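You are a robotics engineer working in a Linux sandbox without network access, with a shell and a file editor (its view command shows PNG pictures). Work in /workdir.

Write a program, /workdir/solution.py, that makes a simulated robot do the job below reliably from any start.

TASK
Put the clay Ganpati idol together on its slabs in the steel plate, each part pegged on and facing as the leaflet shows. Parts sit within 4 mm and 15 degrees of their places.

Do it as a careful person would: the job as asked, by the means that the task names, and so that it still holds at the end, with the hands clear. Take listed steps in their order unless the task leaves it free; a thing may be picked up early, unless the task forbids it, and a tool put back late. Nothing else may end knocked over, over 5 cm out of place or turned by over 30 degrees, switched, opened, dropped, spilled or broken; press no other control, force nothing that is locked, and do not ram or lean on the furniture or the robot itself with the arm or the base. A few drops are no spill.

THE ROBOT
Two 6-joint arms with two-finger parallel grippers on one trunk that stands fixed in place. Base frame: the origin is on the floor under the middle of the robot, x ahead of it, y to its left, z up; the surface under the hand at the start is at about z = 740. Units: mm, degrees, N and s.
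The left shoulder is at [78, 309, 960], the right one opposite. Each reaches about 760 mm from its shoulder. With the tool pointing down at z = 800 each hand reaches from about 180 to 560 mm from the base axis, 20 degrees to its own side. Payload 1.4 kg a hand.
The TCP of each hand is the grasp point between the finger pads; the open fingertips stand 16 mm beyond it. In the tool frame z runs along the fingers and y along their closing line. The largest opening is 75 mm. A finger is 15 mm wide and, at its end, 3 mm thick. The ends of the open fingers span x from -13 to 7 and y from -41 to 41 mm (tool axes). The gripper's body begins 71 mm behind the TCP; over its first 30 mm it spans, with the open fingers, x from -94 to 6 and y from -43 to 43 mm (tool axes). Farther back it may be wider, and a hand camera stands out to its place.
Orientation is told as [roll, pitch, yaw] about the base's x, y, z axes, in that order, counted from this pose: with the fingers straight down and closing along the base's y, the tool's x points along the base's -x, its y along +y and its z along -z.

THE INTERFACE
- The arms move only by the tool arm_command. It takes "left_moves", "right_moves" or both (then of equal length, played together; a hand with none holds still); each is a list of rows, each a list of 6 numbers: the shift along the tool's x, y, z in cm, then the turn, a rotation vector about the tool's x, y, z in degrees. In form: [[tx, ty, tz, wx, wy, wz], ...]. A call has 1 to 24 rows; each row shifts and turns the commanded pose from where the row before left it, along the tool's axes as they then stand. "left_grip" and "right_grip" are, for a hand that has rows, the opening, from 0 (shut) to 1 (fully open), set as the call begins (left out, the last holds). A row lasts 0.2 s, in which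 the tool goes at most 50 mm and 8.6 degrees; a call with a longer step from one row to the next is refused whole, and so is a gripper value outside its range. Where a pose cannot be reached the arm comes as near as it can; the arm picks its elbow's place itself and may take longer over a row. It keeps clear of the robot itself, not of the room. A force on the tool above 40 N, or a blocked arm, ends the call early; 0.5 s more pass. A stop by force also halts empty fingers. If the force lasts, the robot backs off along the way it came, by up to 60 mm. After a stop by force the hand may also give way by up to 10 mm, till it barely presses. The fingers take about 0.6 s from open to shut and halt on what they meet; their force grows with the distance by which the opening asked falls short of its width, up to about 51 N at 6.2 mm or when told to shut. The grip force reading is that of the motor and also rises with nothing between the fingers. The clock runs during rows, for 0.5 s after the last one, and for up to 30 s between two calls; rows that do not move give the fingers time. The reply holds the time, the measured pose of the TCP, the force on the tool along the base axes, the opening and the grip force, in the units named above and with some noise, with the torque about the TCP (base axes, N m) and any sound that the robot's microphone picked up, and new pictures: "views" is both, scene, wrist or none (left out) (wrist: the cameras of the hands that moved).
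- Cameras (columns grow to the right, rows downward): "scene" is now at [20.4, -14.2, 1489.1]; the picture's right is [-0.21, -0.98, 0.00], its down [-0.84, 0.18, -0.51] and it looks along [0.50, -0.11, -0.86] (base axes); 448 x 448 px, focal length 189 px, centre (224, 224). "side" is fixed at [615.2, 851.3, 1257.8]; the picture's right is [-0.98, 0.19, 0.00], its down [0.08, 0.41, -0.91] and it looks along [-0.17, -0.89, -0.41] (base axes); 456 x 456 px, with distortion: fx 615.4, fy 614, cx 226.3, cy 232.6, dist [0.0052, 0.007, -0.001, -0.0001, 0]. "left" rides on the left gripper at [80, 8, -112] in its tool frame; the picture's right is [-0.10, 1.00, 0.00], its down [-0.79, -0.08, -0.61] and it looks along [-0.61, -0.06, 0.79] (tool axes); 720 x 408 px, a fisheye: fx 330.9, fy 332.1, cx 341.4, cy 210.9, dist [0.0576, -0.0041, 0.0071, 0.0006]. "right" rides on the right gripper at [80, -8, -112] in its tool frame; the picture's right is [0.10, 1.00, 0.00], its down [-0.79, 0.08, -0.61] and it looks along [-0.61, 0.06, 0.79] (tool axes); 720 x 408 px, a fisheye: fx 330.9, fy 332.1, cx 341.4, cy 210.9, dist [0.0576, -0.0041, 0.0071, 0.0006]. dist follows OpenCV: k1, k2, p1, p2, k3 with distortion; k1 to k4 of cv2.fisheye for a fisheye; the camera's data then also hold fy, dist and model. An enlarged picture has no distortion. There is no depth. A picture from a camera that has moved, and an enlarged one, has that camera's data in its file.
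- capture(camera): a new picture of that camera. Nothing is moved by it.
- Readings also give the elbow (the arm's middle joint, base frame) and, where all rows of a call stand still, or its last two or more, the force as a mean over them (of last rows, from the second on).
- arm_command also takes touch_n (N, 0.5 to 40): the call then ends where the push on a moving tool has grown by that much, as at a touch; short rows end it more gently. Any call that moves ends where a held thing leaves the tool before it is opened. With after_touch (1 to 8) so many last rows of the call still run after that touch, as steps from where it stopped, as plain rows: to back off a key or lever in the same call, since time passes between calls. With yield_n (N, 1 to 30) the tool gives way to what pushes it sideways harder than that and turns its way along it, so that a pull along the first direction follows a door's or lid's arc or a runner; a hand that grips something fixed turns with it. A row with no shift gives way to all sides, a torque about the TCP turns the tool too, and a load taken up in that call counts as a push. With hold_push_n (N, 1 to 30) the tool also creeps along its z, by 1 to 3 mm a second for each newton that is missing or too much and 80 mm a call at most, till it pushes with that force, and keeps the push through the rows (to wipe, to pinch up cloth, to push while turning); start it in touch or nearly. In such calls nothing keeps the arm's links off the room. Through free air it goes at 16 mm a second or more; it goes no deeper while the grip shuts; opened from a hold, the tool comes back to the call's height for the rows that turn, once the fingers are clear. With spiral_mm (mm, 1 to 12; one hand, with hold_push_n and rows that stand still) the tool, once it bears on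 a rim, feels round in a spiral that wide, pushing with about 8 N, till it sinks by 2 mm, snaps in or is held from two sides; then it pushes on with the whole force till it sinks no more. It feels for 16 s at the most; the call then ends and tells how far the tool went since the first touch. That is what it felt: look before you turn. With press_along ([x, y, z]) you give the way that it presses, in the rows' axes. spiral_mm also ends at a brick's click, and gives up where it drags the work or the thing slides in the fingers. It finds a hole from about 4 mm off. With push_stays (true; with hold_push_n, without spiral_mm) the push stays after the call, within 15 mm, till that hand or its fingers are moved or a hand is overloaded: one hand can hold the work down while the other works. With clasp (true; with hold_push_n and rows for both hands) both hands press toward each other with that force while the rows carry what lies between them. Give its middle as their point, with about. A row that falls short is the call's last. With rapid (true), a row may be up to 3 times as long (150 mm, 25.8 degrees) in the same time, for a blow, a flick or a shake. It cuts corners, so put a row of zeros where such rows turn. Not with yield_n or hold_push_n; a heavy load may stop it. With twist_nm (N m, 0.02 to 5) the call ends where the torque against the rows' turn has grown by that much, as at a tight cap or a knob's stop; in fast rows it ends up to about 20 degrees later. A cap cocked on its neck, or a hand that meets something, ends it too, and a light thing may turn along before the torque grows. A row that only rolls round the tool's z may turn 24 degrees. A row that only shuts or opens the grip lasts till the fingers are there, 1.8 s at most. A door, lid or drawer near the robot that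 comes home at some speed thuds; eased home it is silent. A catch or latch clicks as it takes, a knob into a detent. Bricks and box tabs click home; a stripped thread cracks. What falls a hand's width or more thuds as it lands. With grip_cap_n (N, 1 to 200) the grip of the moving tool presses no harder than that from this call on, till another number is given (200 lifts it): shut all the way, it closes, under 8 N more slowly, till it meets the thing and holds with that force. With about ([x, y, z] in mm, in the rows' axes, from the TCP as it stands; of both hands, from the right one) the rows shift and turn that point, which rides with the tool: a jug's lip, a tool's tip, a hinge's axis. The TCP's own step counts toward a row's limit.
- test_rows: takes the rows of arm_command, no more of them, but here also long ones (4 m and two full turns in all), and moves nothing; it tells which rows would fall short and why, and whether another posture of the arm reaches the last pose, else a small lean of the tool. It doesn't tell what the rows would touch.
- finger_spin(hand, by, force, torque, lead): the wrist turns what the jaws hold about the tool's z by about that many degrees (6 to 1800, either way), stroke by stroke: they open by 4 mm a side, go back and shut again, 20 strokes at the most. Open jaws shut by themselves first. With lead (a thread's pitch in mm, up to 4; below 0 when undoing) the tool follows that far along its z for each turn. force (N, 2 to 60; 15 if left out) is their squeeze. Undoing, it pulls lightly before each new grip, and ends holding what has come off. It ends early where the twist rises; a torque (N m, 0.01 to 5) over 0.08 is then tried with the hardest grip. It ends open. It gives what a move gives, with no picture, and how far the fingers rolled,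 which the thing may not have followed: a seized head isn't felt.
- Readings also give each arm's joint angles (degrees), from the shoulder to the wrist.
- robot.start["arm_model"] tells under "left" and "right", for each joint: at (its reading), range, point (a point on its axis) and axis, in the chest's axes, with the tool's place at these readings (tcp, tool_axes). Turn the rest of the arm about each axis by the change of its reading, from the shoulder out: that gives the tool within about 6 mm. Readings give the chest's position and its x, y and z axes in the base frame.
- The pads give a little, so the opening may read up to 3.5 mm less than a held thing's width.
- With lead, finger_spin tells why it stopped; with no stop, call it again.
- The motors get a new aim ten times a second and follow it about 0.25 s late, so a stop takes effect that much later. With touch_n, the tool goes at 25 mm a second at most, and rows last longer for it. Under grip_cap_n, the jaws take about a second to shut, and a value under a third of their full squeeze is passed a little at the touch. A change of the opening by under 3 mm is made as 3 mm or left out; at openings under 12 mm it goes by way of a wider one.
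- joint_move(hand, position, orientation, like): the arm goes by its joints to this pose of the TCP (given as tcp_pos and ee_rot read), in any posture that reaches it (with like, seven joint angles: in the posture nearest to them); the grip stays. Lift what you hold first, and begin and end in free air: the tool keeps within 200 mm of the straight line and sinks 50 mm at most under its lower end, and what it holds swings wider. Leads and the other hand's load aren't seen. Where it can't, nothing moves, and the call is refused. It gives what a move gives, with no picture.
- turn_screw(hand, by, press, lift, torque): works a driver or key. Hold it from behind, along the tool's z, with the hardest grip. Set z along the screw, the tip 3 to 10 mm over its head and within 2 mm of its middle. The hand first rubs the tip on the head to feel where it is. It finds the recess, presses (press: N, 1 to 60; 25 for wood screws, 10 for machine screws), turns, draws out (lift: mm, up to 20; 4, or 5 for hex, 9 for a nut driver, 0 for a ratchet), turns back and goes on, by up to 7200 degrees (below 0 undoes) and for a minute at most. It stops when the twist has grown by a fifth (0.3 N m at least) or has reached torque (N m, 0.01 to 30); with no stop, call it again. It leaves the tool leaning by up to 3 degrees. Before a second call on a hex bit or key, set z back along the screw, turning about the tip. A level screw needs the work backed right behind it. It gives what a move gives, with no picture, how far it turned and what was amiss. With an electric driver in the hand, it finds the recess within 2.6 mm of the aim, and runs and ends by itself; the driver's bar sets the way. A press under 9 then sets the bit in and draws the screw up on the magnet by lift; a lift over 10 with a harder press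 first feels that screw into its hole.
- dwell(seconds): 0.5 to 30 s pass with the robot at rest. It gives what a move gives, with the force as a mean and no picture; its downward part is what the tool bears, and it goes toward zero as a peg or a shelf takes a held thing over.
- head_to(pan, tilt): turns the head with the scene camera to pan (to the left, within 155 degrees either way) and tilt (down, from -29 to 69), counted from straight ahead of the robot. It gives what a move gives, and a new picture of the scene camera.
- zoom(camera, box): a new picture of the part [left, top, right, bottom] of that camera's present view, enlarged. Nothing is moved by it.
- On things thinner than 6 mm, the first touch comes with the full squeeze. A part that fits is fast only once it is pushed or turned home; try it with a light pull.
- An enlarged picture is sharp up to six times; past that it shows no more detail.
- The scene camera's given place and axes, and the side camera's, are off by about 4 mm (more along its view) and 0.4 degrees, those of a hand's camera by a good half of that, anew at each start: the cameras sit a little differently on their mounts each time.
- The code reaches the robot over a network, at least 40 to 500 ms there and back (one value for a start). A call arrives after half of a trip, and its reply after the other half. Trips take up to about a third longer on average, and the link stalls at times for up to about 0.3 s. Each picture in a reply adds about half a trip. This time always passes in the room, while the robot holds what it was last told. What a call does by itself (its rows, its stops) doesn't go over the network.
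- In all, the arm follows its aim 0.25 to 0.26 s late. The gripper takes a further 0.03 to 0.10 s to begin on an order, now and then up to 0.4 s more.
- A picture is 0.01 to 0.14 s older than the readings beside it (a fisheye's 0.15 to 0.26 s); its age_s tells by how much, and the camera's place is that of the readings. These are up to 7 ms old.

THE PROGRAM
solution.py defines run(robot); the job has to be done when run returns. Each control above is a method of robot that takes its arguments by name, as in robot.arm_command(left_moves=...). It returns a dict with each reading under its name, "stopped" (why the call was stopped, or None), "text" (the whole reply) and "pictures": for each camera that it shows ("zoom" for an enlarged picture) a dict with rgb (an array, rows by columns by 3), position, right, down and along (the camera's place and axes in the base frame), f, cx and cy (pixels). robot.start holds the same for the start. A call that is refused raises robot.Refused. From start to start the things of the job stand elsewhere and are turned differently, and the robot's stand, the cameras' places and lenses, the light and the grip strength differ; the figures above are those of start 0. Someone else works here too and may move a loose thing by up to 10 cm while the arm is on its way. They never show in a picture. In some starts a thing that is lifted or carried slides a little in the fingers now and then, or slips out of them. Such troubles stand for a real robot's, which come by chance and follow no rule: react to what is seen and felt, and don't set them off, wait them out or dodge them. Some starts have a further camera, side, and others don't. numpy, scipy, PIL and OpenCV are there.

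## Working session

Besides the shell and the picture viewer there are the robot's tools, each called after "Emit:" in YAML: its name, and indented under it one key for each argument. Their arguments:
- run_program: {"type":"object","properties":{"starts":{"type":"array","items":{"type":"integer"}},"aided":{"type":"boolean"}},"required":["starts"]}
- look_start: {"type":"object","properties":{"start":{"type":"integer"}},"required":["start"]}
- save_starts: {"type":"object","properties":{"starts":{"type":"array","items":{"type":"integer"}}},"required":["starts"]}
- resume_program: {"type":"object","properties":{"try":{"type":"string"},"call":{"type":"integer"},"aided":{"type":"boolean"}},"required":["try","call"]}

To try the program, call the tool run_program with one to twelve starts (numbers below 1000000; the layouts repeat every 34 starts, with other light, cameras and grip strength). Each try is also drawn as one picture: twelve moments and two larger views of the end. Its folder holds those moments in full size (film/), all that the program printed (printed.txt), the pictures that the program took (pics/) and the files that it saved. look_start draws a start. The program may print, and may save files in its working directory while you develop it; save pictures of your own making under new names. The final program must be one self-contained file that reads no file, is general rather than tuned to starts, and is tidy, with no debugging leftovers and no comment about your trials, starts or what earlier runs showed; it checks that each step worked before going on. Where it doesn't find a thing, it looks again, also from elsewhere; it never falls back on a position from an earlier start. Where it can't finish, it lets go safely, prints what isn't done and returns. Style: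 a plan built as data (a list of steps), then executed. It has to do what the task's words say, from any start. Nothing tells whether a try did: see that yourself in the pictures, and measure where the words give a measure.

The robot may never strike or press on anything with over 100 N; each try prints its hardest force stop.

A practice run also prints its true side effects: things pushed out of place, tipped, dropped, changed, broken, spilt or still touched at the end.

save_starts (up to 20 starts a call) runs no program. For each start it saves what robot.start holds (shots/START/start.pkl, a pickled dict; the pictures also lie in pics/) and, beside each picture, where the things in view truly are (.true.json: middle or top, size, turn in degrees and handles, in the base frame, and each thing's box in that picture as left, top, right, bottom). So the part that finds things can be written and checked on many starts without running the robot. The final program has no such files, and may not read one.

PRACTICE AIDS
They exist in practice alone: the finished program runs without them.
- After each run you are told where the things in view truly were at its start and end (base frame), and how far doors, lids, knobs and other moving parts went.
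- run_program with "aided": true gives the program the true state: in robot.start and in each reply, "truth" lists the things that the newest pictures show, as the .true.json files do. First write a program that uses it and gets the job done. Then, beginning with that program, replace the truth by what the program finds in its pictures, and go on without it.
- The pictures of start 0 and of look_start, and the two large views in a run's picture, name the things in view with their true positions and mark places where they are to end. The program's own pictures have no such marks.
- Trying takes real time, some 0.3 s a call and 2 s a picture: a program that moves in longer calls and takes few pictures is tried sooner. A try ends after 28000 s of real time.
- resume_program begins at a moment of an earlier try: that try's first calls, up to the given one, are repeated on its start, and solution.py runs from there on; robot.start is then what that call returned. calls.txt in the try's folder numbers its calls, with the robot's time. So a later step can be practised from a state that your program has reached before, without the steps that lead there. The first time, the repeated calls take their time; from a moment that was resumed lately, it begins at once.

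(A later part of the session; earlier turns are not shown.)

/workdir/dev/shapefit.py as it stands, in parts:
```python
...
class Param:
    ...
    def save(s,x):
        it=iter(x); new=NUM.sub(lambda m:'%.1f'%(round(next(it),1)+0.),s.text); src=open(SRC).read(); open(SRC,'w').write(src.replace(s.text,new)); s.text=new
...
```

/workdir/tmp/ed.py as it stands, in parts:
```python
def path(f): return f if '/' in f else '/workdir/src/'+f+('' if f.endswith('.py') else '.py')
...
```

Emit:
run_program:
  starts: [176,177,178,179,180,181,182,183,184,185]

```text
start 176: the program ran to its end; ended at 3790 s after 2258 calls; force stops 0; side effects: none; picture: runs/031_start176/film.png
truly, at the start (base frame, mm): idol base middle [433.0, -140.0, 760.0], turned -90.0 degrees; belly ball middle [428.0, 90.0, 780.0], turned -90.0 degrees; chest piece middle [421.0, -356.0, 773.0], turned -29.0 degrees; right leg middle [237.0, 76.0, 766.0], turned -113.0 degrees; blessing arm middle [334.0, 200.0, 776.0], turned -23.0 degrees; bolster middle [301.0, 315.0, 751.0], turned 178.0 degrees; ear middle [429.0, 341.0, 745.0], turned -65.0 degrees; left leg middle [312.0, -348.0, 769.0], turned -64.0 degrees; open-handed arm middle [301.0, -483.0, 776.0], turned -87.0 degrees; bolster middle [391.0, -527.0, 763.0], turned -83.0 degrees; ear middle [418.0, -469.0, 773.0], turned 152.0 degrees; elephant head middle [544.0, 154.0, 778.0], turned 117.0 degrees; trunk middle [614.0, 92.0, 756.0], turned -18.0 degrees; crown middle [517.0, -352.0, 774.0], turned -87.0 degrees; little modak middle [262.0, -522.0, 763.0], turned -105.0 degrees; little mouse middle [245.0, 351.0, 749.0], turned -66.0 degrees
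truly, at the end (base frame, mm): idol base middle [433.0, -140.0, 760.0], turned -90.0 degrees; belly ball middle [445.0, -140.0, 795.0], turned -90.0 degrees; chest piece middle [445.0, -140.0, 831.0], turned -89.0 degrees; right leg middle [422.0, -102.0, 784.0], turned -89.0 degrees; blessing arm middle [425.0, -86.0, 814.0], turned -91.0 degrees; bolster middle [478.0, -84.0, 778.0], turned 89.0 degrees; ear middle [448.0, -187.0, 861.0], turned -88.0 degrees; left leg middle [421.0, -178.0, 784.0], turned -91.0 degrees; open-handed arm middle [415.0, -193.0, 814.0], turned -89.0 degrees; bolster middle [479.0, -196.0, 778.0], turned 91.0 degrees; ear middle [447.0, -93.0, 861.0], turned 90.0 degrees; elephant head middle [443.0, -140.0, 866.0], turned -86.0 degrees; trunk middle [421.0, -151.0, 835.0], turned -86.0 degrees; crown middle [446.0, -140.0, 901.0], turned -164.0 degrees; little modak middle [386.0, -191.0, 810.0], turned -150.0 degrees; little mouse middle [363.0, -176.0, 764.0], turned -94.0 degrees
right leg: the right arm finds no way
crown: the right arm stopped in row 7 (right hand): the held thing left the tool; the commanded pose is now the measured one
halo: the right arm finds no way
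The idol is put together.

start 177: the program ran to its end; ended at 3038 s after 2145 calls; force stops 0; side effects: none; picture: runs/031_start177/film.png
truly, at the start (base frame, mm): idol base middle [481.0, -247.0, 760.0], turned -90.0 degrees; belly ball middle [478.0, -10.0, 780.0], turned -90.0 degrees; chest piece middle [478.0, -485.0, 773.0], turned -78.0 degrees; right leg middle [357.0, 7.0, 769.0], turned -84.0 degrees; blessing arm middle [513.0, 222.0, 764.0], turned -58.0 degrees; bolster middle [302.0, 137.0, 763.0], turned -31.0 degrees; ear middle [392.0, 242.0, 745.0], turned -95.0 degrees; left leg middle [386.0, -504.0, 769.0], turned -140.0 degrees; open-handed arm middle [352.0, -581.0, 776.0], turned -90.0 degrees; bolster middle [441.0, -610.0, 763.0], turned 4.0 degrees; ear middle [496.0, -562.0, 773.0], turned 22.0 degrees; elephant head middle [605.0, -39.0, 778.0], turned 7.0 degrees; trunk middle [604.0, 83.0, 765.0], turned -3.0 degrees; crown middle [656.0, -494.0, 762.0], turned 102.0 degrees; little modak middle [284.0, -668.0, 752.0], turned 80.0 degrees; little mouse middle [425.0, 209.0, 750.0], turned -109.0 degrees
truly, at the end (base frame, mm): idol base middle [481.0, -247.0, 760.0], turned -90.0 degrees; belly ball middle [493.0, -247.0, 795.0], turned -90.0 degrees; chest piece middle [493.0, -247.0, 831.0], turned -92.0 degrees; right leg middle [470.0, -210.0, 784.0], turned -90.0 degrees; blessing arm middle [473.0, -195.0, 814.0], turned -89.0 degrees; bolster middle [527.0, -191.0, 778.0], turned 89.0 degrees; ear middle [494.0, -294.0, 861.0], turned -91.0 degrees; left leg middle [470.0, -285.0, 784.0], turned -90.0 degrees; open-handed arm middle [464.0, -299.0, 814.0], turned -92.0 degrees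; bolster middle [526.0, -303.0, 778.0], turned 90.0 degrees; ear middle [496.0, -200.0, 860.0], turned 92.0 degrees; elephant head middle [491.0, -247.0, 866.0], turned -89.0 degrees; trunk middle [468.0, -257.0, 835.0], turned -88.0 degrees; crown middle [494.0, -247.0, 901.0], turned 103.0 degrees; little modak middle [435.0, -297.0, 810.0], turned -159.0 degrees; little mouse middle [411.0, -283.0, 764.0], turned -89.0 degrees
right ear: it does not sit as it should
The idol is put together.

start 178: the program ran to its end; ended at 3652 s after 2002 calls; force stops 0; side effects: none; picture: runs/031_start178/film.png
truly, at the start (base frame, mm): idol base middle [510.0, -90.0, 760.0], turned -89.0 degrees; belly ball middle [528.0, 140.0, 780.0], turned -90.0 degrees; chest piece middle [510.0, -377.0, 773.0], turned -124.0 degrees; right leg middle [370.0, 135.0, 769.0], turned -28.0 degrees; blessing arm middle [388.0, 360.0, 764.0], turned 134.0 degrees; bolster middle [357.0, 301.0, 763.0], turned -174.0 degrees; ear middle [538.0, 254.0, 773.0], turned 158.0 degrees; left leg middle [398.0, -356.0, 769.0], turned -76.0 degrees; open-handed arm middle [402.0, -431.0, 776.0], turned -90.0 degrees; bolster middle [492.0, -466.0, 763.0], turned -7.0 degrees; ear middle [555.0, -479.0, 773.0], turned 146.0 degrees; elephant head middle [647.0, 155.0, 778.0], turned 14.0 degrees; trunk middle [756.0, 282.0, 756.0], turned 123.0 degrees; crown middle [623.0, -310.0, 774.0], turned -90.0 degrees; little modak middle [442.0, -506.0, 763.0], turned -88.0 degrees; little mouse middle [461.0, 399.0, 749.0], turned 3.0 degrees
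truly, at the end (base frame, mm): idol base middle [510.0, -90.0, 760.0], turned -89.0 degrees; belly ball middle [522.0, -90.0, 795.0], turned -90.0 degrees; chest piece middle [522.0, -90.0, 831.0], turned -90.0 degrees; right leg middle [498.0, -52.0, 784.0], turned -89.0 degrees; blessing arm middle [501.0, -37.0, 814.0], turned -90.0 degrees; bolster middle [554.0, -33.0, 778.0], turned -89.0 degrees; ear middle [524.0, -43.0, 860.0], turned 94.0 degrees; left leg middle [500.0, -128.0, 784.0], turned -91.0 degrees; open-handed arm middle [494.0, -143.0, 814.0], turned -91.0 degrees; bolster middle [556.0, -145.0, 778.0], turned 92.0 degrees; ear middle [525.0, -137.0, 860.0], turned -89.0 degrees; elephant head middle [520.0, -90.0, 866.0], turned -92.0 degrees; trunk middle [497.0, -99.0, 835.0], turned -90.0 degrees; crown middle [523.0, -90.0, 901.0], turned -66.0 degrees; little modak middle [465.0, -141.0, 810.0], turned -96.0 degrees; little mouse middle [440.0, -128.0, 764.0], turned -85.0 degrees
halo: it is not where it was seen
The idol is put together.

start 179: the program ran to its end; ended at 2897 s after 2032 calls; force stops 0; side effects: none; picture: runs/031_start179/film.png
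truly, at the start (base frame, mm): idol base middle [433.0, -140.0, 760.0], turned -90.0 degrees; belly ball middle [428.0, 90.0, 780.0], turned -90.0 degrees; chest piece middle [412.0, -381.0, 773.0], turned 6.0 degrees; right leg middle [290.0, 125.0, 769.0], turned -77.0 degrees; blessing arm middle [284.0, 231.0, 776.0], turned -67.0 degrees; bolster middle [400.0, 332.0, 751.0], turned 57.0 degrees; ear middle [268.0, 366.0, 745.0], turned 46.0 degrees; left leg middle [311.0, -377.0, 769.0], turned -95.0 degrees; open-handed arm middle [307.0, -471.0, 776.0], turned -89.0 degrees; bolster middle [406.0, -486.0, 763.0], turned -5.0 degrees; ear middle [483.0, -519.0, 773.0], turned -109.0 degrees; elephant head middle [539.0, 141.0, 778.0], turned 104.0 degrees; trunk middle [631.0, 272.0, 756.0], turned 132.0 degrees; crown middle [526.0, -346.0, 774.0], turned -89.0 degrees; little modak middle [331.0, -556.0, 763.0], turned 106.0 degrees; little mouse middle [411.0, 270.0, 761.0], turned 57.0 degrees
truly, at the end (base frame, mm): idol base middle [433.0, -140.0, 760.0], turned -90.0 degrees; belly ball middle [445.0, -140.0, 795.0], turned -94.0 degrees; chest piece middle [445.0, -140.0, 831.0], turned -90.0 degrees; right leg middle [421.0, -103.0, 784.0], turned -90.0 degrees; blessing arm middle [424.0, -88.0, 814.0], turned -90.0 degrees; bolster middle [478.0, -196.0, 778.0], turned -92.0 degrees; ear middle [447.0, -187.0, 860.0], turned -90.0 degrees; left leg middle [422.0, -177.0, 784.0], turned -90.0 degrees; open-handed arm middle [416.0, -193.0, 814.0], turned -90.0 degrees; bolster middle [478.0, -84.0, 778.0], turned 90.0 degrees; ear middle [448.0, -93.0, 860.0], turned 89.0 degrees; elephant head middle [443.0, -140.0, 866.0], turned -93.0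 degrees; trunk middle [420.0, -148.0, 835.0], turned -91.0 degrees; crown middle [445.0, -140.0, 901.0], turned -57.0 degrees; little modak middle [388.0, -191.0, 810.0], turned 162.0 degrees; little mouse middle [363.0, -177.0, 764.0], turned -92.0 degrees
The idol is put together.

start 180: the program ran to its end; ended at 2835 s after 2046 calls; force stops 0; side effects: none; picture: runs/031_start180/film.png
truly, at the start (base frame, mm): idol base middle [409.0, -252.0, 760.0], turned -90.0 degrees; belly ball middle [428.0, -10.0, 780.0], turned -90.0 degrees; chest piece middle [434.0, -465.0, 773.0], turned 19.0 degrees; right leg middle [259.0, 18.0, 769.0], turned -82.0 degrees; blessing arm middle [255.0, 208.0, 764.0], turned 88.0 degrees; bolster middle [350.0, 203.0, 757.0], turned -127.0 degrees; ear middle [432.0, 221.0, 745.0], turned -107.0 degrees; left leg middle [324.0, -490.0, 769.0], turned -128.0 degrees; open-handed arm middle [302.0, -581.0, 776.0], turned -90.0 degrees; bolster middle [390.0, -630.0, 763.0], turned -86.0 degrees; ear middle [472.0, -544.0, 773.0], turned -165.0 degrees; elephant head middle [543.0, 12.0, 778.0], turned -160.0 degrees; trunk middle [599.0, 187.0, 756.0], turned 166.0 degrees; crown middle [624.0, -515.0, 762.0], turned 172.0 degrees; little modak middle [236.0, -623.0, 752.0], turned -73.0 degrees; little mouse middle [433.0, 124.0, 761.0], turned -83.0 degrees
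truly, at the end (base frame, mm): idol base middle [409.0, -252.0, 760.0], turned -90.0 degrees; belly ball middle [420.0, -252.0, 795.0], turned -88.0 degrees; chest piece middle [421.0, -252.0, 831.0], turned -89.0 degrees; right leg middle [397.0, -214.0, 784.0], turned -90.0 degrees; blessing arm middle [401.0, -198.0, 814.0], turned -90.0 degrees; bolster middle [454.0, -196.0, 778.0], turned -90.0 degrees; ear middle [423.0, -299.0, 860.0], turned -90.0 degrees; left leg middle [397.0, -289.0, 784.0], turned -91.0 degrees; open-handed arm middle [391.0, -304.0, 814.0], turned -92.0 degrees; bolster middle [453.0, -308.0, 778.0], turned 90.0 degrees; ear middle [423.0, -205.0, 860.0], turned 87.0 degrees; elephant head middle [419.0, -252.0, 866.0], turned -90.0 degrees; trunk middle [395.0, -261.0, 835.0], turned -90.0 degrees; crown middle [421.0, -252.0, 901.0], turned -164.0 degrees; little modak middle [362.0, -302.0, 810.0], turned -107.0 degrees; little mouse middle [338.0, -288.0, 764.0], turned -89.0 degrees
mouse: it does not lie in the fingers as it did
The idol is put together.

start 181: the program ran to its end; ended at 3911 s after 2615 calls; force stops 0; side effects: none; picture: runs/031_start181/film.png
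truly, at the start (base frame, mm): idol base middle [476.0, -238.0, 760.0], turned -90.0 degrees; belly ball middle [473.0, -8.0, 780.0], turned -88.0 degrees; chest piece middle [478.0, -485.0, 773.0], turned -78.0 degrees; right leg middle [315.0, -7.0, 769.0], turned -62.0 degrees; blessing arm middle [459.0, 125.0, 776.0], turned 151.0 degrees; bolster middle [335.0, 202.0, 757.0], turned -114.0 degrees; ear middle [478.0, 226.0, 745.0], turned 175.0 degrees; left leg middle [375.0, -498.0, 769.0], turned 121.0 degrees; open-handed arm middle [352.0, -581.0, 776.0], turned -90.0 degrees; bolster middle [503.0, -559.0, 763.0], turned -164.0 degrees; ear middle [435.0, -625.0, 773.0], turned -9.0 degrees; elephant head middle [544.0, 104.0, 778.0], turned 105.0 degrees; trunk middle [633.0, 89.0, 750.0], turned 28.0 degrees; crown middle [666.0, -513.0, 762.0], turned -41.0 degrees; little modak middle [300.0, -683.0, 751.0], turned 174.0 degrees; little mouse middle [356.0, 145.0, 761.0], turned 12.0 degrees
truly, at the end (base frame, mm): idol base middle [476.0, -238.0, 760.0], turned -90.0 degrees; belly ball middle [488.0, -238.0, 795.0], turned -87.0 degrees; chest piece middle [488.0, -238.0, 831.0], turned -89.0 degrees; right leg middle [464.0, -200.0, 784.0], turned -89.0 degrees; blessing arm middle [467.0, -184.0, 814.0], turned -90.0 degrees; bolster middle [522.0, -294.0, 778.0], turned 91.0 degrees; ear middle [490.0, -191.0, 860.0], turned 89.0 degrees; left leg middle [465.0, -276.0, 784.0], turned -91.0 degrees; open-handed arm middle [459.0, -291.0, 814.0], turned -89.0 degrees; bolster middle [521.0, -182.0, 778.0], turned -89.0 degrees; ear middle [489.0, -285.0, 860.0], turned -94.0 degrees; elephant head middle [486.0, -238.0, 866.0], turned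 -90.0 degrees; trunk middle [463.0, -247.0, 835.0], turned -91.0 degrees; crown middle [488.0, -238.0, 901.0], turned 35.0 degrees; little modak middle [431.0, -290.0, 810.0], turned -110.0 degrees; little mouse middle [406.0, -275.0, 764.0], turned -89.0 degrees
trunk: there is no way to take it
trunk: there is no way to take it
trunk: there is no way to take it
trunk: there is no way to take it
trunk: it is not where it was seen
trunk: there is no way to take it
trunk: it is not where it was seen
crown: the right arm stopped in row 4 (right hand): the held thing left the tool; the commanded pose is now the measured one
trunk: there is no way to take it
trunk: there is no way to take it
trunk: it is not where it was seen
trunk: there is no way to take it
trunk: the left arm stopped in row 12 (left hand): the held thing left the tool; the commanded pose is now the measured one
The idol is put together.

start 182: the program ran to its end; ended at 5982 s after 3267 calls; force stops 0; side effects: none; picture: runs/031_start182/film.png
truly, at the start (base frame, mm): idol base middle [524.0, -137.0, 760.0], turned -90.0 degrees; belly ball middle [525.0, 91.0, 780.0], turned -90.0 degrees; chest piece middle [508.0, -350.0, 773.0], turned 75.0 degrees; right leg middle [350.0, 164.0, 769.0], turned 153.0 degrees; blessing arm middle [438.0, 340.0, 764.0], turned -142.0 degrees; bolster middle [360.0, 338.0, 751.0], turned 13.0 degrees; ear middle [473.0, 244.0, 773.0], turned 176.0 degrees; left leg middle [392.0, -366.0, 769.0], turned 116.0 degrees; open-handed arm middle [398.0, -487.0, 776.0], turned -87.0 degrees; bolster middle [520.0, -467.0, 763.0], turned 3.0 degrees; ear middle [583.0, -517.0, 773.0], turned -164.0 degrees; elephant head middle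 [655.0, 131.0, 778.0], turned 21.0 degrees; trunk middle [751.0, 234.0, 756.0], turned 104.0 degrees; crown middle [735.0, -451.0, 762.0], turned -90.0 degrees; little modak middle [481.0, -555.0, 763.0], turned 177.0 degrees; little mouse middle [490.0, 188.0, 761.0], turned 73.0 degrees
truly, at the end (base frame, mm): idol base middle [524.0, -137.0, 760.0], turned -90.0 degrees; belly ball middle [536.0, -137.0, 795.0], turned -92.0 degrees; chest piece middle [536.0, -137.0, 831.0], turned -92.0 degrees; right leg middle [513.0, -99.0, 784.0], turned -87.0 degrees; blessing arm middle [516.0, -84.0, 814.0], turned -89.0 degrees; bolster middle [569.0, -194.0, 778.0], turned -89.0 degrees; ear middle [539.0, -90.0, 860.0], turned 91.0 degrees; left leg middle [513.0, -175.0, 784.0], turned -91.0 degrees; open-handed arm middle [507.0, -191.0, 814.0], turned -89.0 degrees; bolster middle [569.0, -81.0, 778.0], turned 90.0 degrees; ear middle [537.0, -184.0, 860.0], turned -90.0 degrees; elephant head middle [534.0, -137.0, 866.0], turned -96.0 degrees; trunk middle [510.0, -143.0, 835.0], turned -96.0 degrees; crown middle [800.0, -465.0, 762.0], turned -77.0 degrees; little modak middle [479.0, -190.0, 810.0], turned -156.0 degrees; little mouse middle [453.0, -174.0, 764.0], turned -88.0 degrees
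crown: the right arm stopped in row 10 (right hand): the held thing left the tool; the commanded pose is now the measured one
right ear: it does not sit as it should
right ear: it is not where it was seen
crown: the fingers did not close on it as they should
crown: the fingers did not close on it as they should
crown: the fingers did not close on it as they should
crown: the fingers did not close on it as they should
crown: there is no way to take it
halo: it does not go onto its peg
right ear: it does not sit as it should
halo: it is not where it was seen
crown: there is no way to take it
crown: there is no way to take it
crown: there is no way to take it
crown: there is no way to take it
crown: the fingers did not close on it as they should
crown: the fingers did not close on it as they should
crown: there is no way to take it
right ear: it does not sit as it should
crown: there is no way to take it
crown: there is no way to take it
crown: there is no way to take it
crown: there is no way to take it
crown: there is no way to take it
crown: there is no way to take it
crown: there is no way to take it
Not done: crown

start 183: the program ran to its end; ended at 3068 s after 1941 calls; force stops 0; side effects: none; picture: runs/031_start183/film.png
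truly, at the start (base frame, mm): idol base middle [422.0, -149.0, 760.0], turned -91.0 degrees; belly ball middle [428.0, 90.0, 780.0], turned -90.0 degrees; chest piece middle [428.0, -385.0, 773.0], turned -78.0 degrees; right leg middle [268.0, 84.0, 769.0], turned 159.0 degrees; blessing arm middle [406.0, 272.0, 776.0], turned 175.0 degrees; bolster middle [369.0, 349.0, 751.0], turned 153.0 degrees; ear middle [280.0, 248.0, 773.0], turned -142.0 degrees; left leg middle [300.0, -369.0, 769.0], turned 6.0 degrees; open-handed arm middle [302.0, -481.0, 776.0], turned -90.0 degrees; bolster middle [396.0, -491.0, 763.0], turned -119.0 degrees; ear middle [453.0, -520.0, 773.0], turned -90.0 degrees; elephant head middle [505.0, 60.0, 778.0], turned -3.0 degrees; trunk middle [517.0, 169.0, 771.0], turned -41.0 degrees; crown middle [523.0, -360.0, 774.0], turned -90.0 degrees; little modak middle [383.0, -548.0, 763.0], turned -11.0 degrees; little mouse middle [283.0, 361.0, 749.0], turned -58.0 degrees
truly, at the end (base frame, mm): idol base middle [422.0, -149.0, 760.0], turned -91.0 degrees; belly ball middle [434.0, -150.0, 795.0], turned -93.0 degrees; chest piece middle [435.0, -149.0, 831.0], turned -90.0 degrees; right leg middle [412.0, -111.0, 784.0], turned -90.0 degrees; blessing arm middle [415.0, -96.0, 814.0], turned -91.0 degrees; bolster middle [467.0, -206.0, 778.0], turned 90.0 degrees; ear middle [436.0, -196.0, 860.0], turned -90.0 degrees; left leg middle [410.0, -187.0, 784.0], turned -92.0 degrees; open-handed arm middle [404.0, -202.0, 814.0], turned -90.0 degrees; bolster middle [469.0, -94.0, 778.0], turned 90.0 degrees; ear middle [437.0, -102.0, 860.0], turned 89.0 degrees; elephant head middle [433.0, -149.0, 866.0], turned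 -89.0 degrees; trunk middle [410.0, -159.0, 835.0], turned -91.0 degrees; crown middle [435.0, -149.0, 901.0], turned -79.0 degrees; little modak middle [375.0, -201.0, 810.0], turned -45.0 degrees; little mouse middle [352.0, -185.0, 764.0], turned -91.0 degrees
The idol is put together.

start 184: the program ran to its end; ended at 3293 s after 2408 calls; force stops 0; side effects: none; picture: runs/031_start184/film.png
truly, at the start (base frame, mm): idol base middle [417.0, -181.0, 760.0], turned -89.0 degrees; belly ball middle [420.0, 44.0, 780.0], turned -91.0 degrees; chest piece middle [464.0, -425.0, 773.0], turned 14.0 degrees; right leg middle [285.0, 65.0, 769.0], turned 144.0 degrees; blessing arm middle [473.0, 211.0, 776.0], turned 82.0 degrees; bolster middle [372.0, 145.0, 763.0], turned 108.0 degrees; ear middle [344.0, 322.0, 745.0], turned 18.0 degrees; left leg middle [335.0, -408.0, 769.0], turned -166.0 degrees; open-handed arm middle [302.0, -531.0, 776.0], turned -90.0 degrees; bolster middle [491.0, -501.0, 763.0], turned -75.0 degrees; ear middle [430.0, -588.0, 773.0], turned -61.0 degrees; elephant head middle [585.0, 87.0, 771.0], turned 76.0 degrees; trunk middle [586.0, 205.0, 751.0], turned 24.0 degrees; crown middle [612.0, -498.0, 762.0], turned -167.0 degrees; little modak middle [283.0, -595.0, 763.0], turned -90.0 degrees; little mouse middle [268.0, 179.0, 761.0], turned 175.0 degrees
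truly, at the end (base frame, mm): idol base middle [417.0, -181.0, 760.0], turned -89.0 degrees; belly ball middle [429.0, -180.0, 795.0], turned -91.0 degrees; chest piece middle [429.0, -180.0, 831.0], turned -88.0 degrees; right leg middle [404.0, -144.0, 784.0], turned -89.0 degrees; blessing arm middle [407.0, -129.0, 814.0], turned -88.0 degrees; bolster middle [460.0, -124.0, 778.0], turned 92.0 degrees; ear middle [433.0, -227.0, 860.0], turned -89.0 degrees; left leg middle [406.0, -219.0, 784.0], turned -88.0 degrees; open-handed arm middle [401.0, -233.0, 814.0], turned -91.0 degrees; bolster middle [463.0, -236.0, 778.0], turned 92.0 degrees; ear middle [430.0, -133.0, 860.0], turned 92.0 degrees; elephant head middle [427.0, -180.0, 866.0], turned -87.0 degrees; trunk middle [404.0, -190.0, 835.0], turned -88.0 degrees; crown middle [430.0, -180.0, 901.0], turned -117.0 degrees; little modak middle [372.0, -232.0, 810.0], turned -127.0 degrees; little mouse middle [347.0, -220.0, 764.0], turned -87.0 degrees
open-handed arm: it has slid in the fingers
head: the left arm stopped in row 5 (left hand): the held thing left the tool; the commanded pose is now the measured one
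trunk: it does not sit as it should
right ear: it does not sit as it should
The idol is put together.

start 185: the program ran to its end; ended at 3590 s after 2579 calls; force stops 0; side effects: none; picture: runs/031_start185/film.png
truly, at the start (base frame, mm): idol base middle [489.0, -80.0, 760.0], turned -89.0 degrees; belly ball middle [528.0, 140.0, 780.0], turned -90.0 degrees; chest piece middle [524.0, -303.0, 773.0], turned -82.0 degrees; right leg middle [333.0, 133.0, 764.0], turned 109.0 degrees; blessing arm middle [494.0, 324.0, 776.0], turned 108.0 degrees; bolster middle [570.0, 248.0, 763.0], turned -176.0 degrees; ear middle [528.0, 365.0, 745.0], turned 137.0 degrees; left leg middle [403.0, -331.0, 769.0], turned -99.0 degrees; open-handed arm middle [394.0, -425.0, 776.0], turned -93.0 degrees; bolster middle [504.0, -383.0, 763.0], turned -34.0 degrees; ear middle [557.0, -476.0, 773.0], turned 112.0 degrees; elephant head middle [723.0, 237.0, 766.0], turned 112.0 degrees; trunk middle [656.0, 230.0, 756.0], turned -69.0 degrees; crown middle [621.0, -314.0, 774.0], turned -93.0 degrees; little modak middle [376.0, -525.0, 751.0], turned -26.0 degrees; little mouse middle [361.0, 363.0, 749.0], turned 101.0 degrees
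truly, at the end (base frame, mm): idol base middle [489.0, -80.0, 760.0], turned -89.0 degrees; belly ball middle [500.0, -80.0, 795.0], turned -89.0 degrees; chest piece middle [500.0, -80.0, 831.0], turned -89.0 degrees; right leg middle [476.0, -42.0, 784.0], turned -87.0 degrees; blessing arm middle [479.0, -28.0, 814.0], turned -89.0 degrees; bolster middle [532.0, -23.0, 778.0], turned -89.0 degrees; ear middle [501.0, -33.0, 860.0], turned 92.0 degrees; left leg middle [478.0, -118.0, 784.0], turned -88.0 degrees; open-handed arm middle [473.0, -133.0, 814.0], turned -89.0 degrees; bolster middle [535.0, -135.0, 778.0], turned -89.0 degrees; ear middle [503.0, -127.0, 860.0], turned -89.0 degrees; elephant head middle [498.0, -80.0, 866.0], turned -89.0 degrees; trunk middle [475.0, -89.0, 835.0], turned -89.0 degrees; crown middle [500.0, -80.0, 901.0], turned -65.0 degrees; little modak middle [444.0, -132.0, 810.0], turned 35.0 degrees; little mouse middle [419.0, -118.0, 764.0], turned -91.0 degrees
left ear: it has slid in the fingers
left ear: it is not where it was seen
left ear: the fingers did not close on it as they should
left ear: the fingers did not close on it as they should
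left ear: the fingers met something on their way
left ear: the fingers met something on their way
The idol is put together.
```

```bash
cd /workdir && cp solution.py solution_031.py && cp -r src src_031 && ls runs/031_start176 runs/031_start176/film && python -c "
from PIL import Image
im=Image.open('runs/031_start176/film.png');print(im.size)
import glob
for f in sorted(glob.glob('runs/031_start176/film/*')): print(f, Image.open(f).size if f.endswith('png') or f.endswith('jpg') else '')
"
```

```text
runs/031_start176:
calls.txt
film
film.png
pics
printed.txt
solution.py

runs/031_start176/film:
00_0s.png
01_90s.png
02_188s.png
03_370s.png
04_702s.png
05_931s.png
06_1414s.png
07_1927s.png
08_2498s.png
09_2920s.png
10_3419s.png
11_3790s.png
(1280, 1000)
runs/031_start176/film/00_0s.png (640, 400)
runs/031_start176/film/01_90s.png (640, 400)
runs/031_start176/film/02_188s.png (640, 400)
runs/031_start176/film/03_370s.png (640, 400)
runs/031_start176/film/04_702s.png (640, 400)
runs/031_start176/film/05_931s.png (640, 400)
runs/031_start176/film/06_1414s.png (640, 400)
runs/031_start176/film/07_1927s.png (640, 400)
runs/031_start176/film/08_2498s.png (640, 400)
runs/031_start176/film/09_2920s.png (640, 400)
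runs/031_start176/film/10_3419s.png (640, 400)
runs/031_start176/film/11_3790s.png (640, 400)
```

View /workdir/runs/031_start176/film.png

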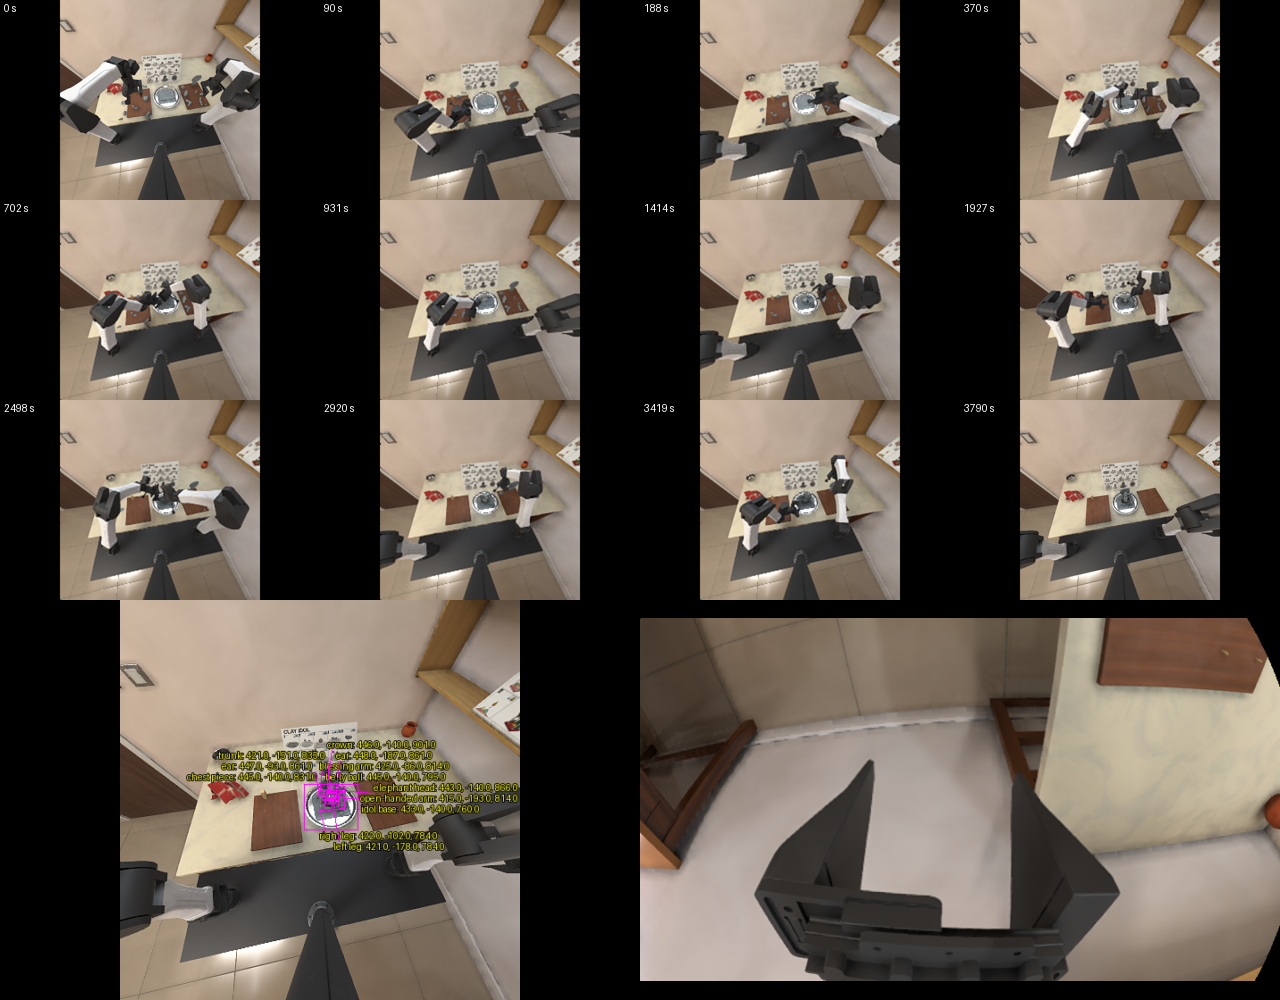

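```bash
cd /workdir && for s in 176 177 178 179 180 181 182 183 184 185; do echo $s $(stat -c '%y' runs/031_start$s/film.png | cut -c1-19) $(ls runs/031_start$s/pics | wc -l) $(ls runs/031_start$s/pics | grep -v json | sort -V | tail -4 | tr '\n' ' '); done; tail -25 runs/031_start176/calls.txt | cut -c1-160; stat -c '%y' runs/030_start156/film.png runs/030_start165/film.png runs/029_start148/film.png
```

```text
176 1970-01-01 00:00:00 700 2315_zoom.png 2321_zoom.png 2330_zoom.png 2334_zoom.png
177 1970-01-01 00:00:00 678 2197_zoom.png 2201_zoom.png 2212_zoom.png 2216_zoom.png
178 1970-01-01 00:00:00 622 2054_zoom.png 2058_zoom.png 2069_zoom.png 2075_zoom.png
179 1970-01-01 00:00:00 630 2084_zoom.png 2089_zoom.png 2098_zoom.png 2102_zoom.png
180 1970-01-01 00:00:00 652 2100_zoom.png 2104_zoom.png 2113_zoom.png 2117_zoom.png
181 1970-01-01 00:00:00 780 2667_zoom.png 2675_zoom.png 2686_zoom.png 2690_zoom.png
182 1970-01-01 00:00:00 918 3328_zoom.png 3334_zoom.png 3344_zoom.png 3348_zoom.png
183 1970-01-01 00:00:00 600 1990_zoom.png 1994_zoom.png 2005_zoom.png 2012_zoom.png
184 1970-01-01 00:00:00 728 2462_zoom.png 2468_zoom.png 2476_zoom.png 2480_zoom.png
185 1970-01-01 00:00:00 724 2632_zoom.png 2638_zoom.png 2650_zoom.png 2654_zoom.png
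2234 3744.1 s test_rows
2235 3745.7 s arm_command
2236 3747.0 s arm_command
2237 3747.3 s zoom
2238 3748.0 s test_rows
2239 3753.6 s arm_command
2240 3754.0 s test_rows
2241 3755.3 s arm_command
2242 3756.5 s arm_command
2243 3756.9 s zoom
2244 3757.5 s test_rows
2245 3763.1 s arm_command
2246 3763.4 s test_rows
2247 3764.9 s arm_command
2248 3765.3 s test_rows
2249 3769.6 s arm_command
2250 3771.1 s arm_command
2251 3772.5 s arm_command
2252 3772.9 s zoom
2253 3773.5 s test_rows
2254 3778.6 s arm_command
2255 3779.8 s arm_command
2256 3780.2 s zoom
2257 3785.3 s test_rows
2258 3789.7 s arm_command
1970-01-01 00:00:00.000000000 +0000
1970-01-01 00:00:00.000000000 +0000
1970-01-01 00:00:00.000000000 +0000
```

```bash
cd /workdir && cat > tmp/endsheet.py <<'E'
import sys, glob, os
from PIL import Image, ImageDraw
run=sys.argv[1]; starts=sys.argv[2:]
W=300
sheet=Image.new('RGB',(W*5,W*len(starts)))
for r,s in enumerate(starts):
    fs=sorted([f for f in glob.glob(f'runs/{run}_start{s}/pics/*.png')], key=lambda f:int(os.path.basename(f).split('_')[0]))[-5:]
    for c,f in enumerate(fs):
        im=Image.open(f).convert('RGB'); im.thumbnail((W,W))
        sheet.paste(im,(c*W,r*W))
        ImageDraw.Draw(sheet).text((c*W+3,r*W+3),s+' '+os.path.basename(f),fill=(255,0,0))
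sheet.save('tmp/ends.png')
E
python tmp/endsheet.py 031 176 177 178 179 180 && cp tmp/ends.png tmp/ends_a.png && python tmp/endsheet.py 031 181 182 183 184 185 && cp tmp/ends.png tmp/ends_b.png
```

```text
(no output)
```

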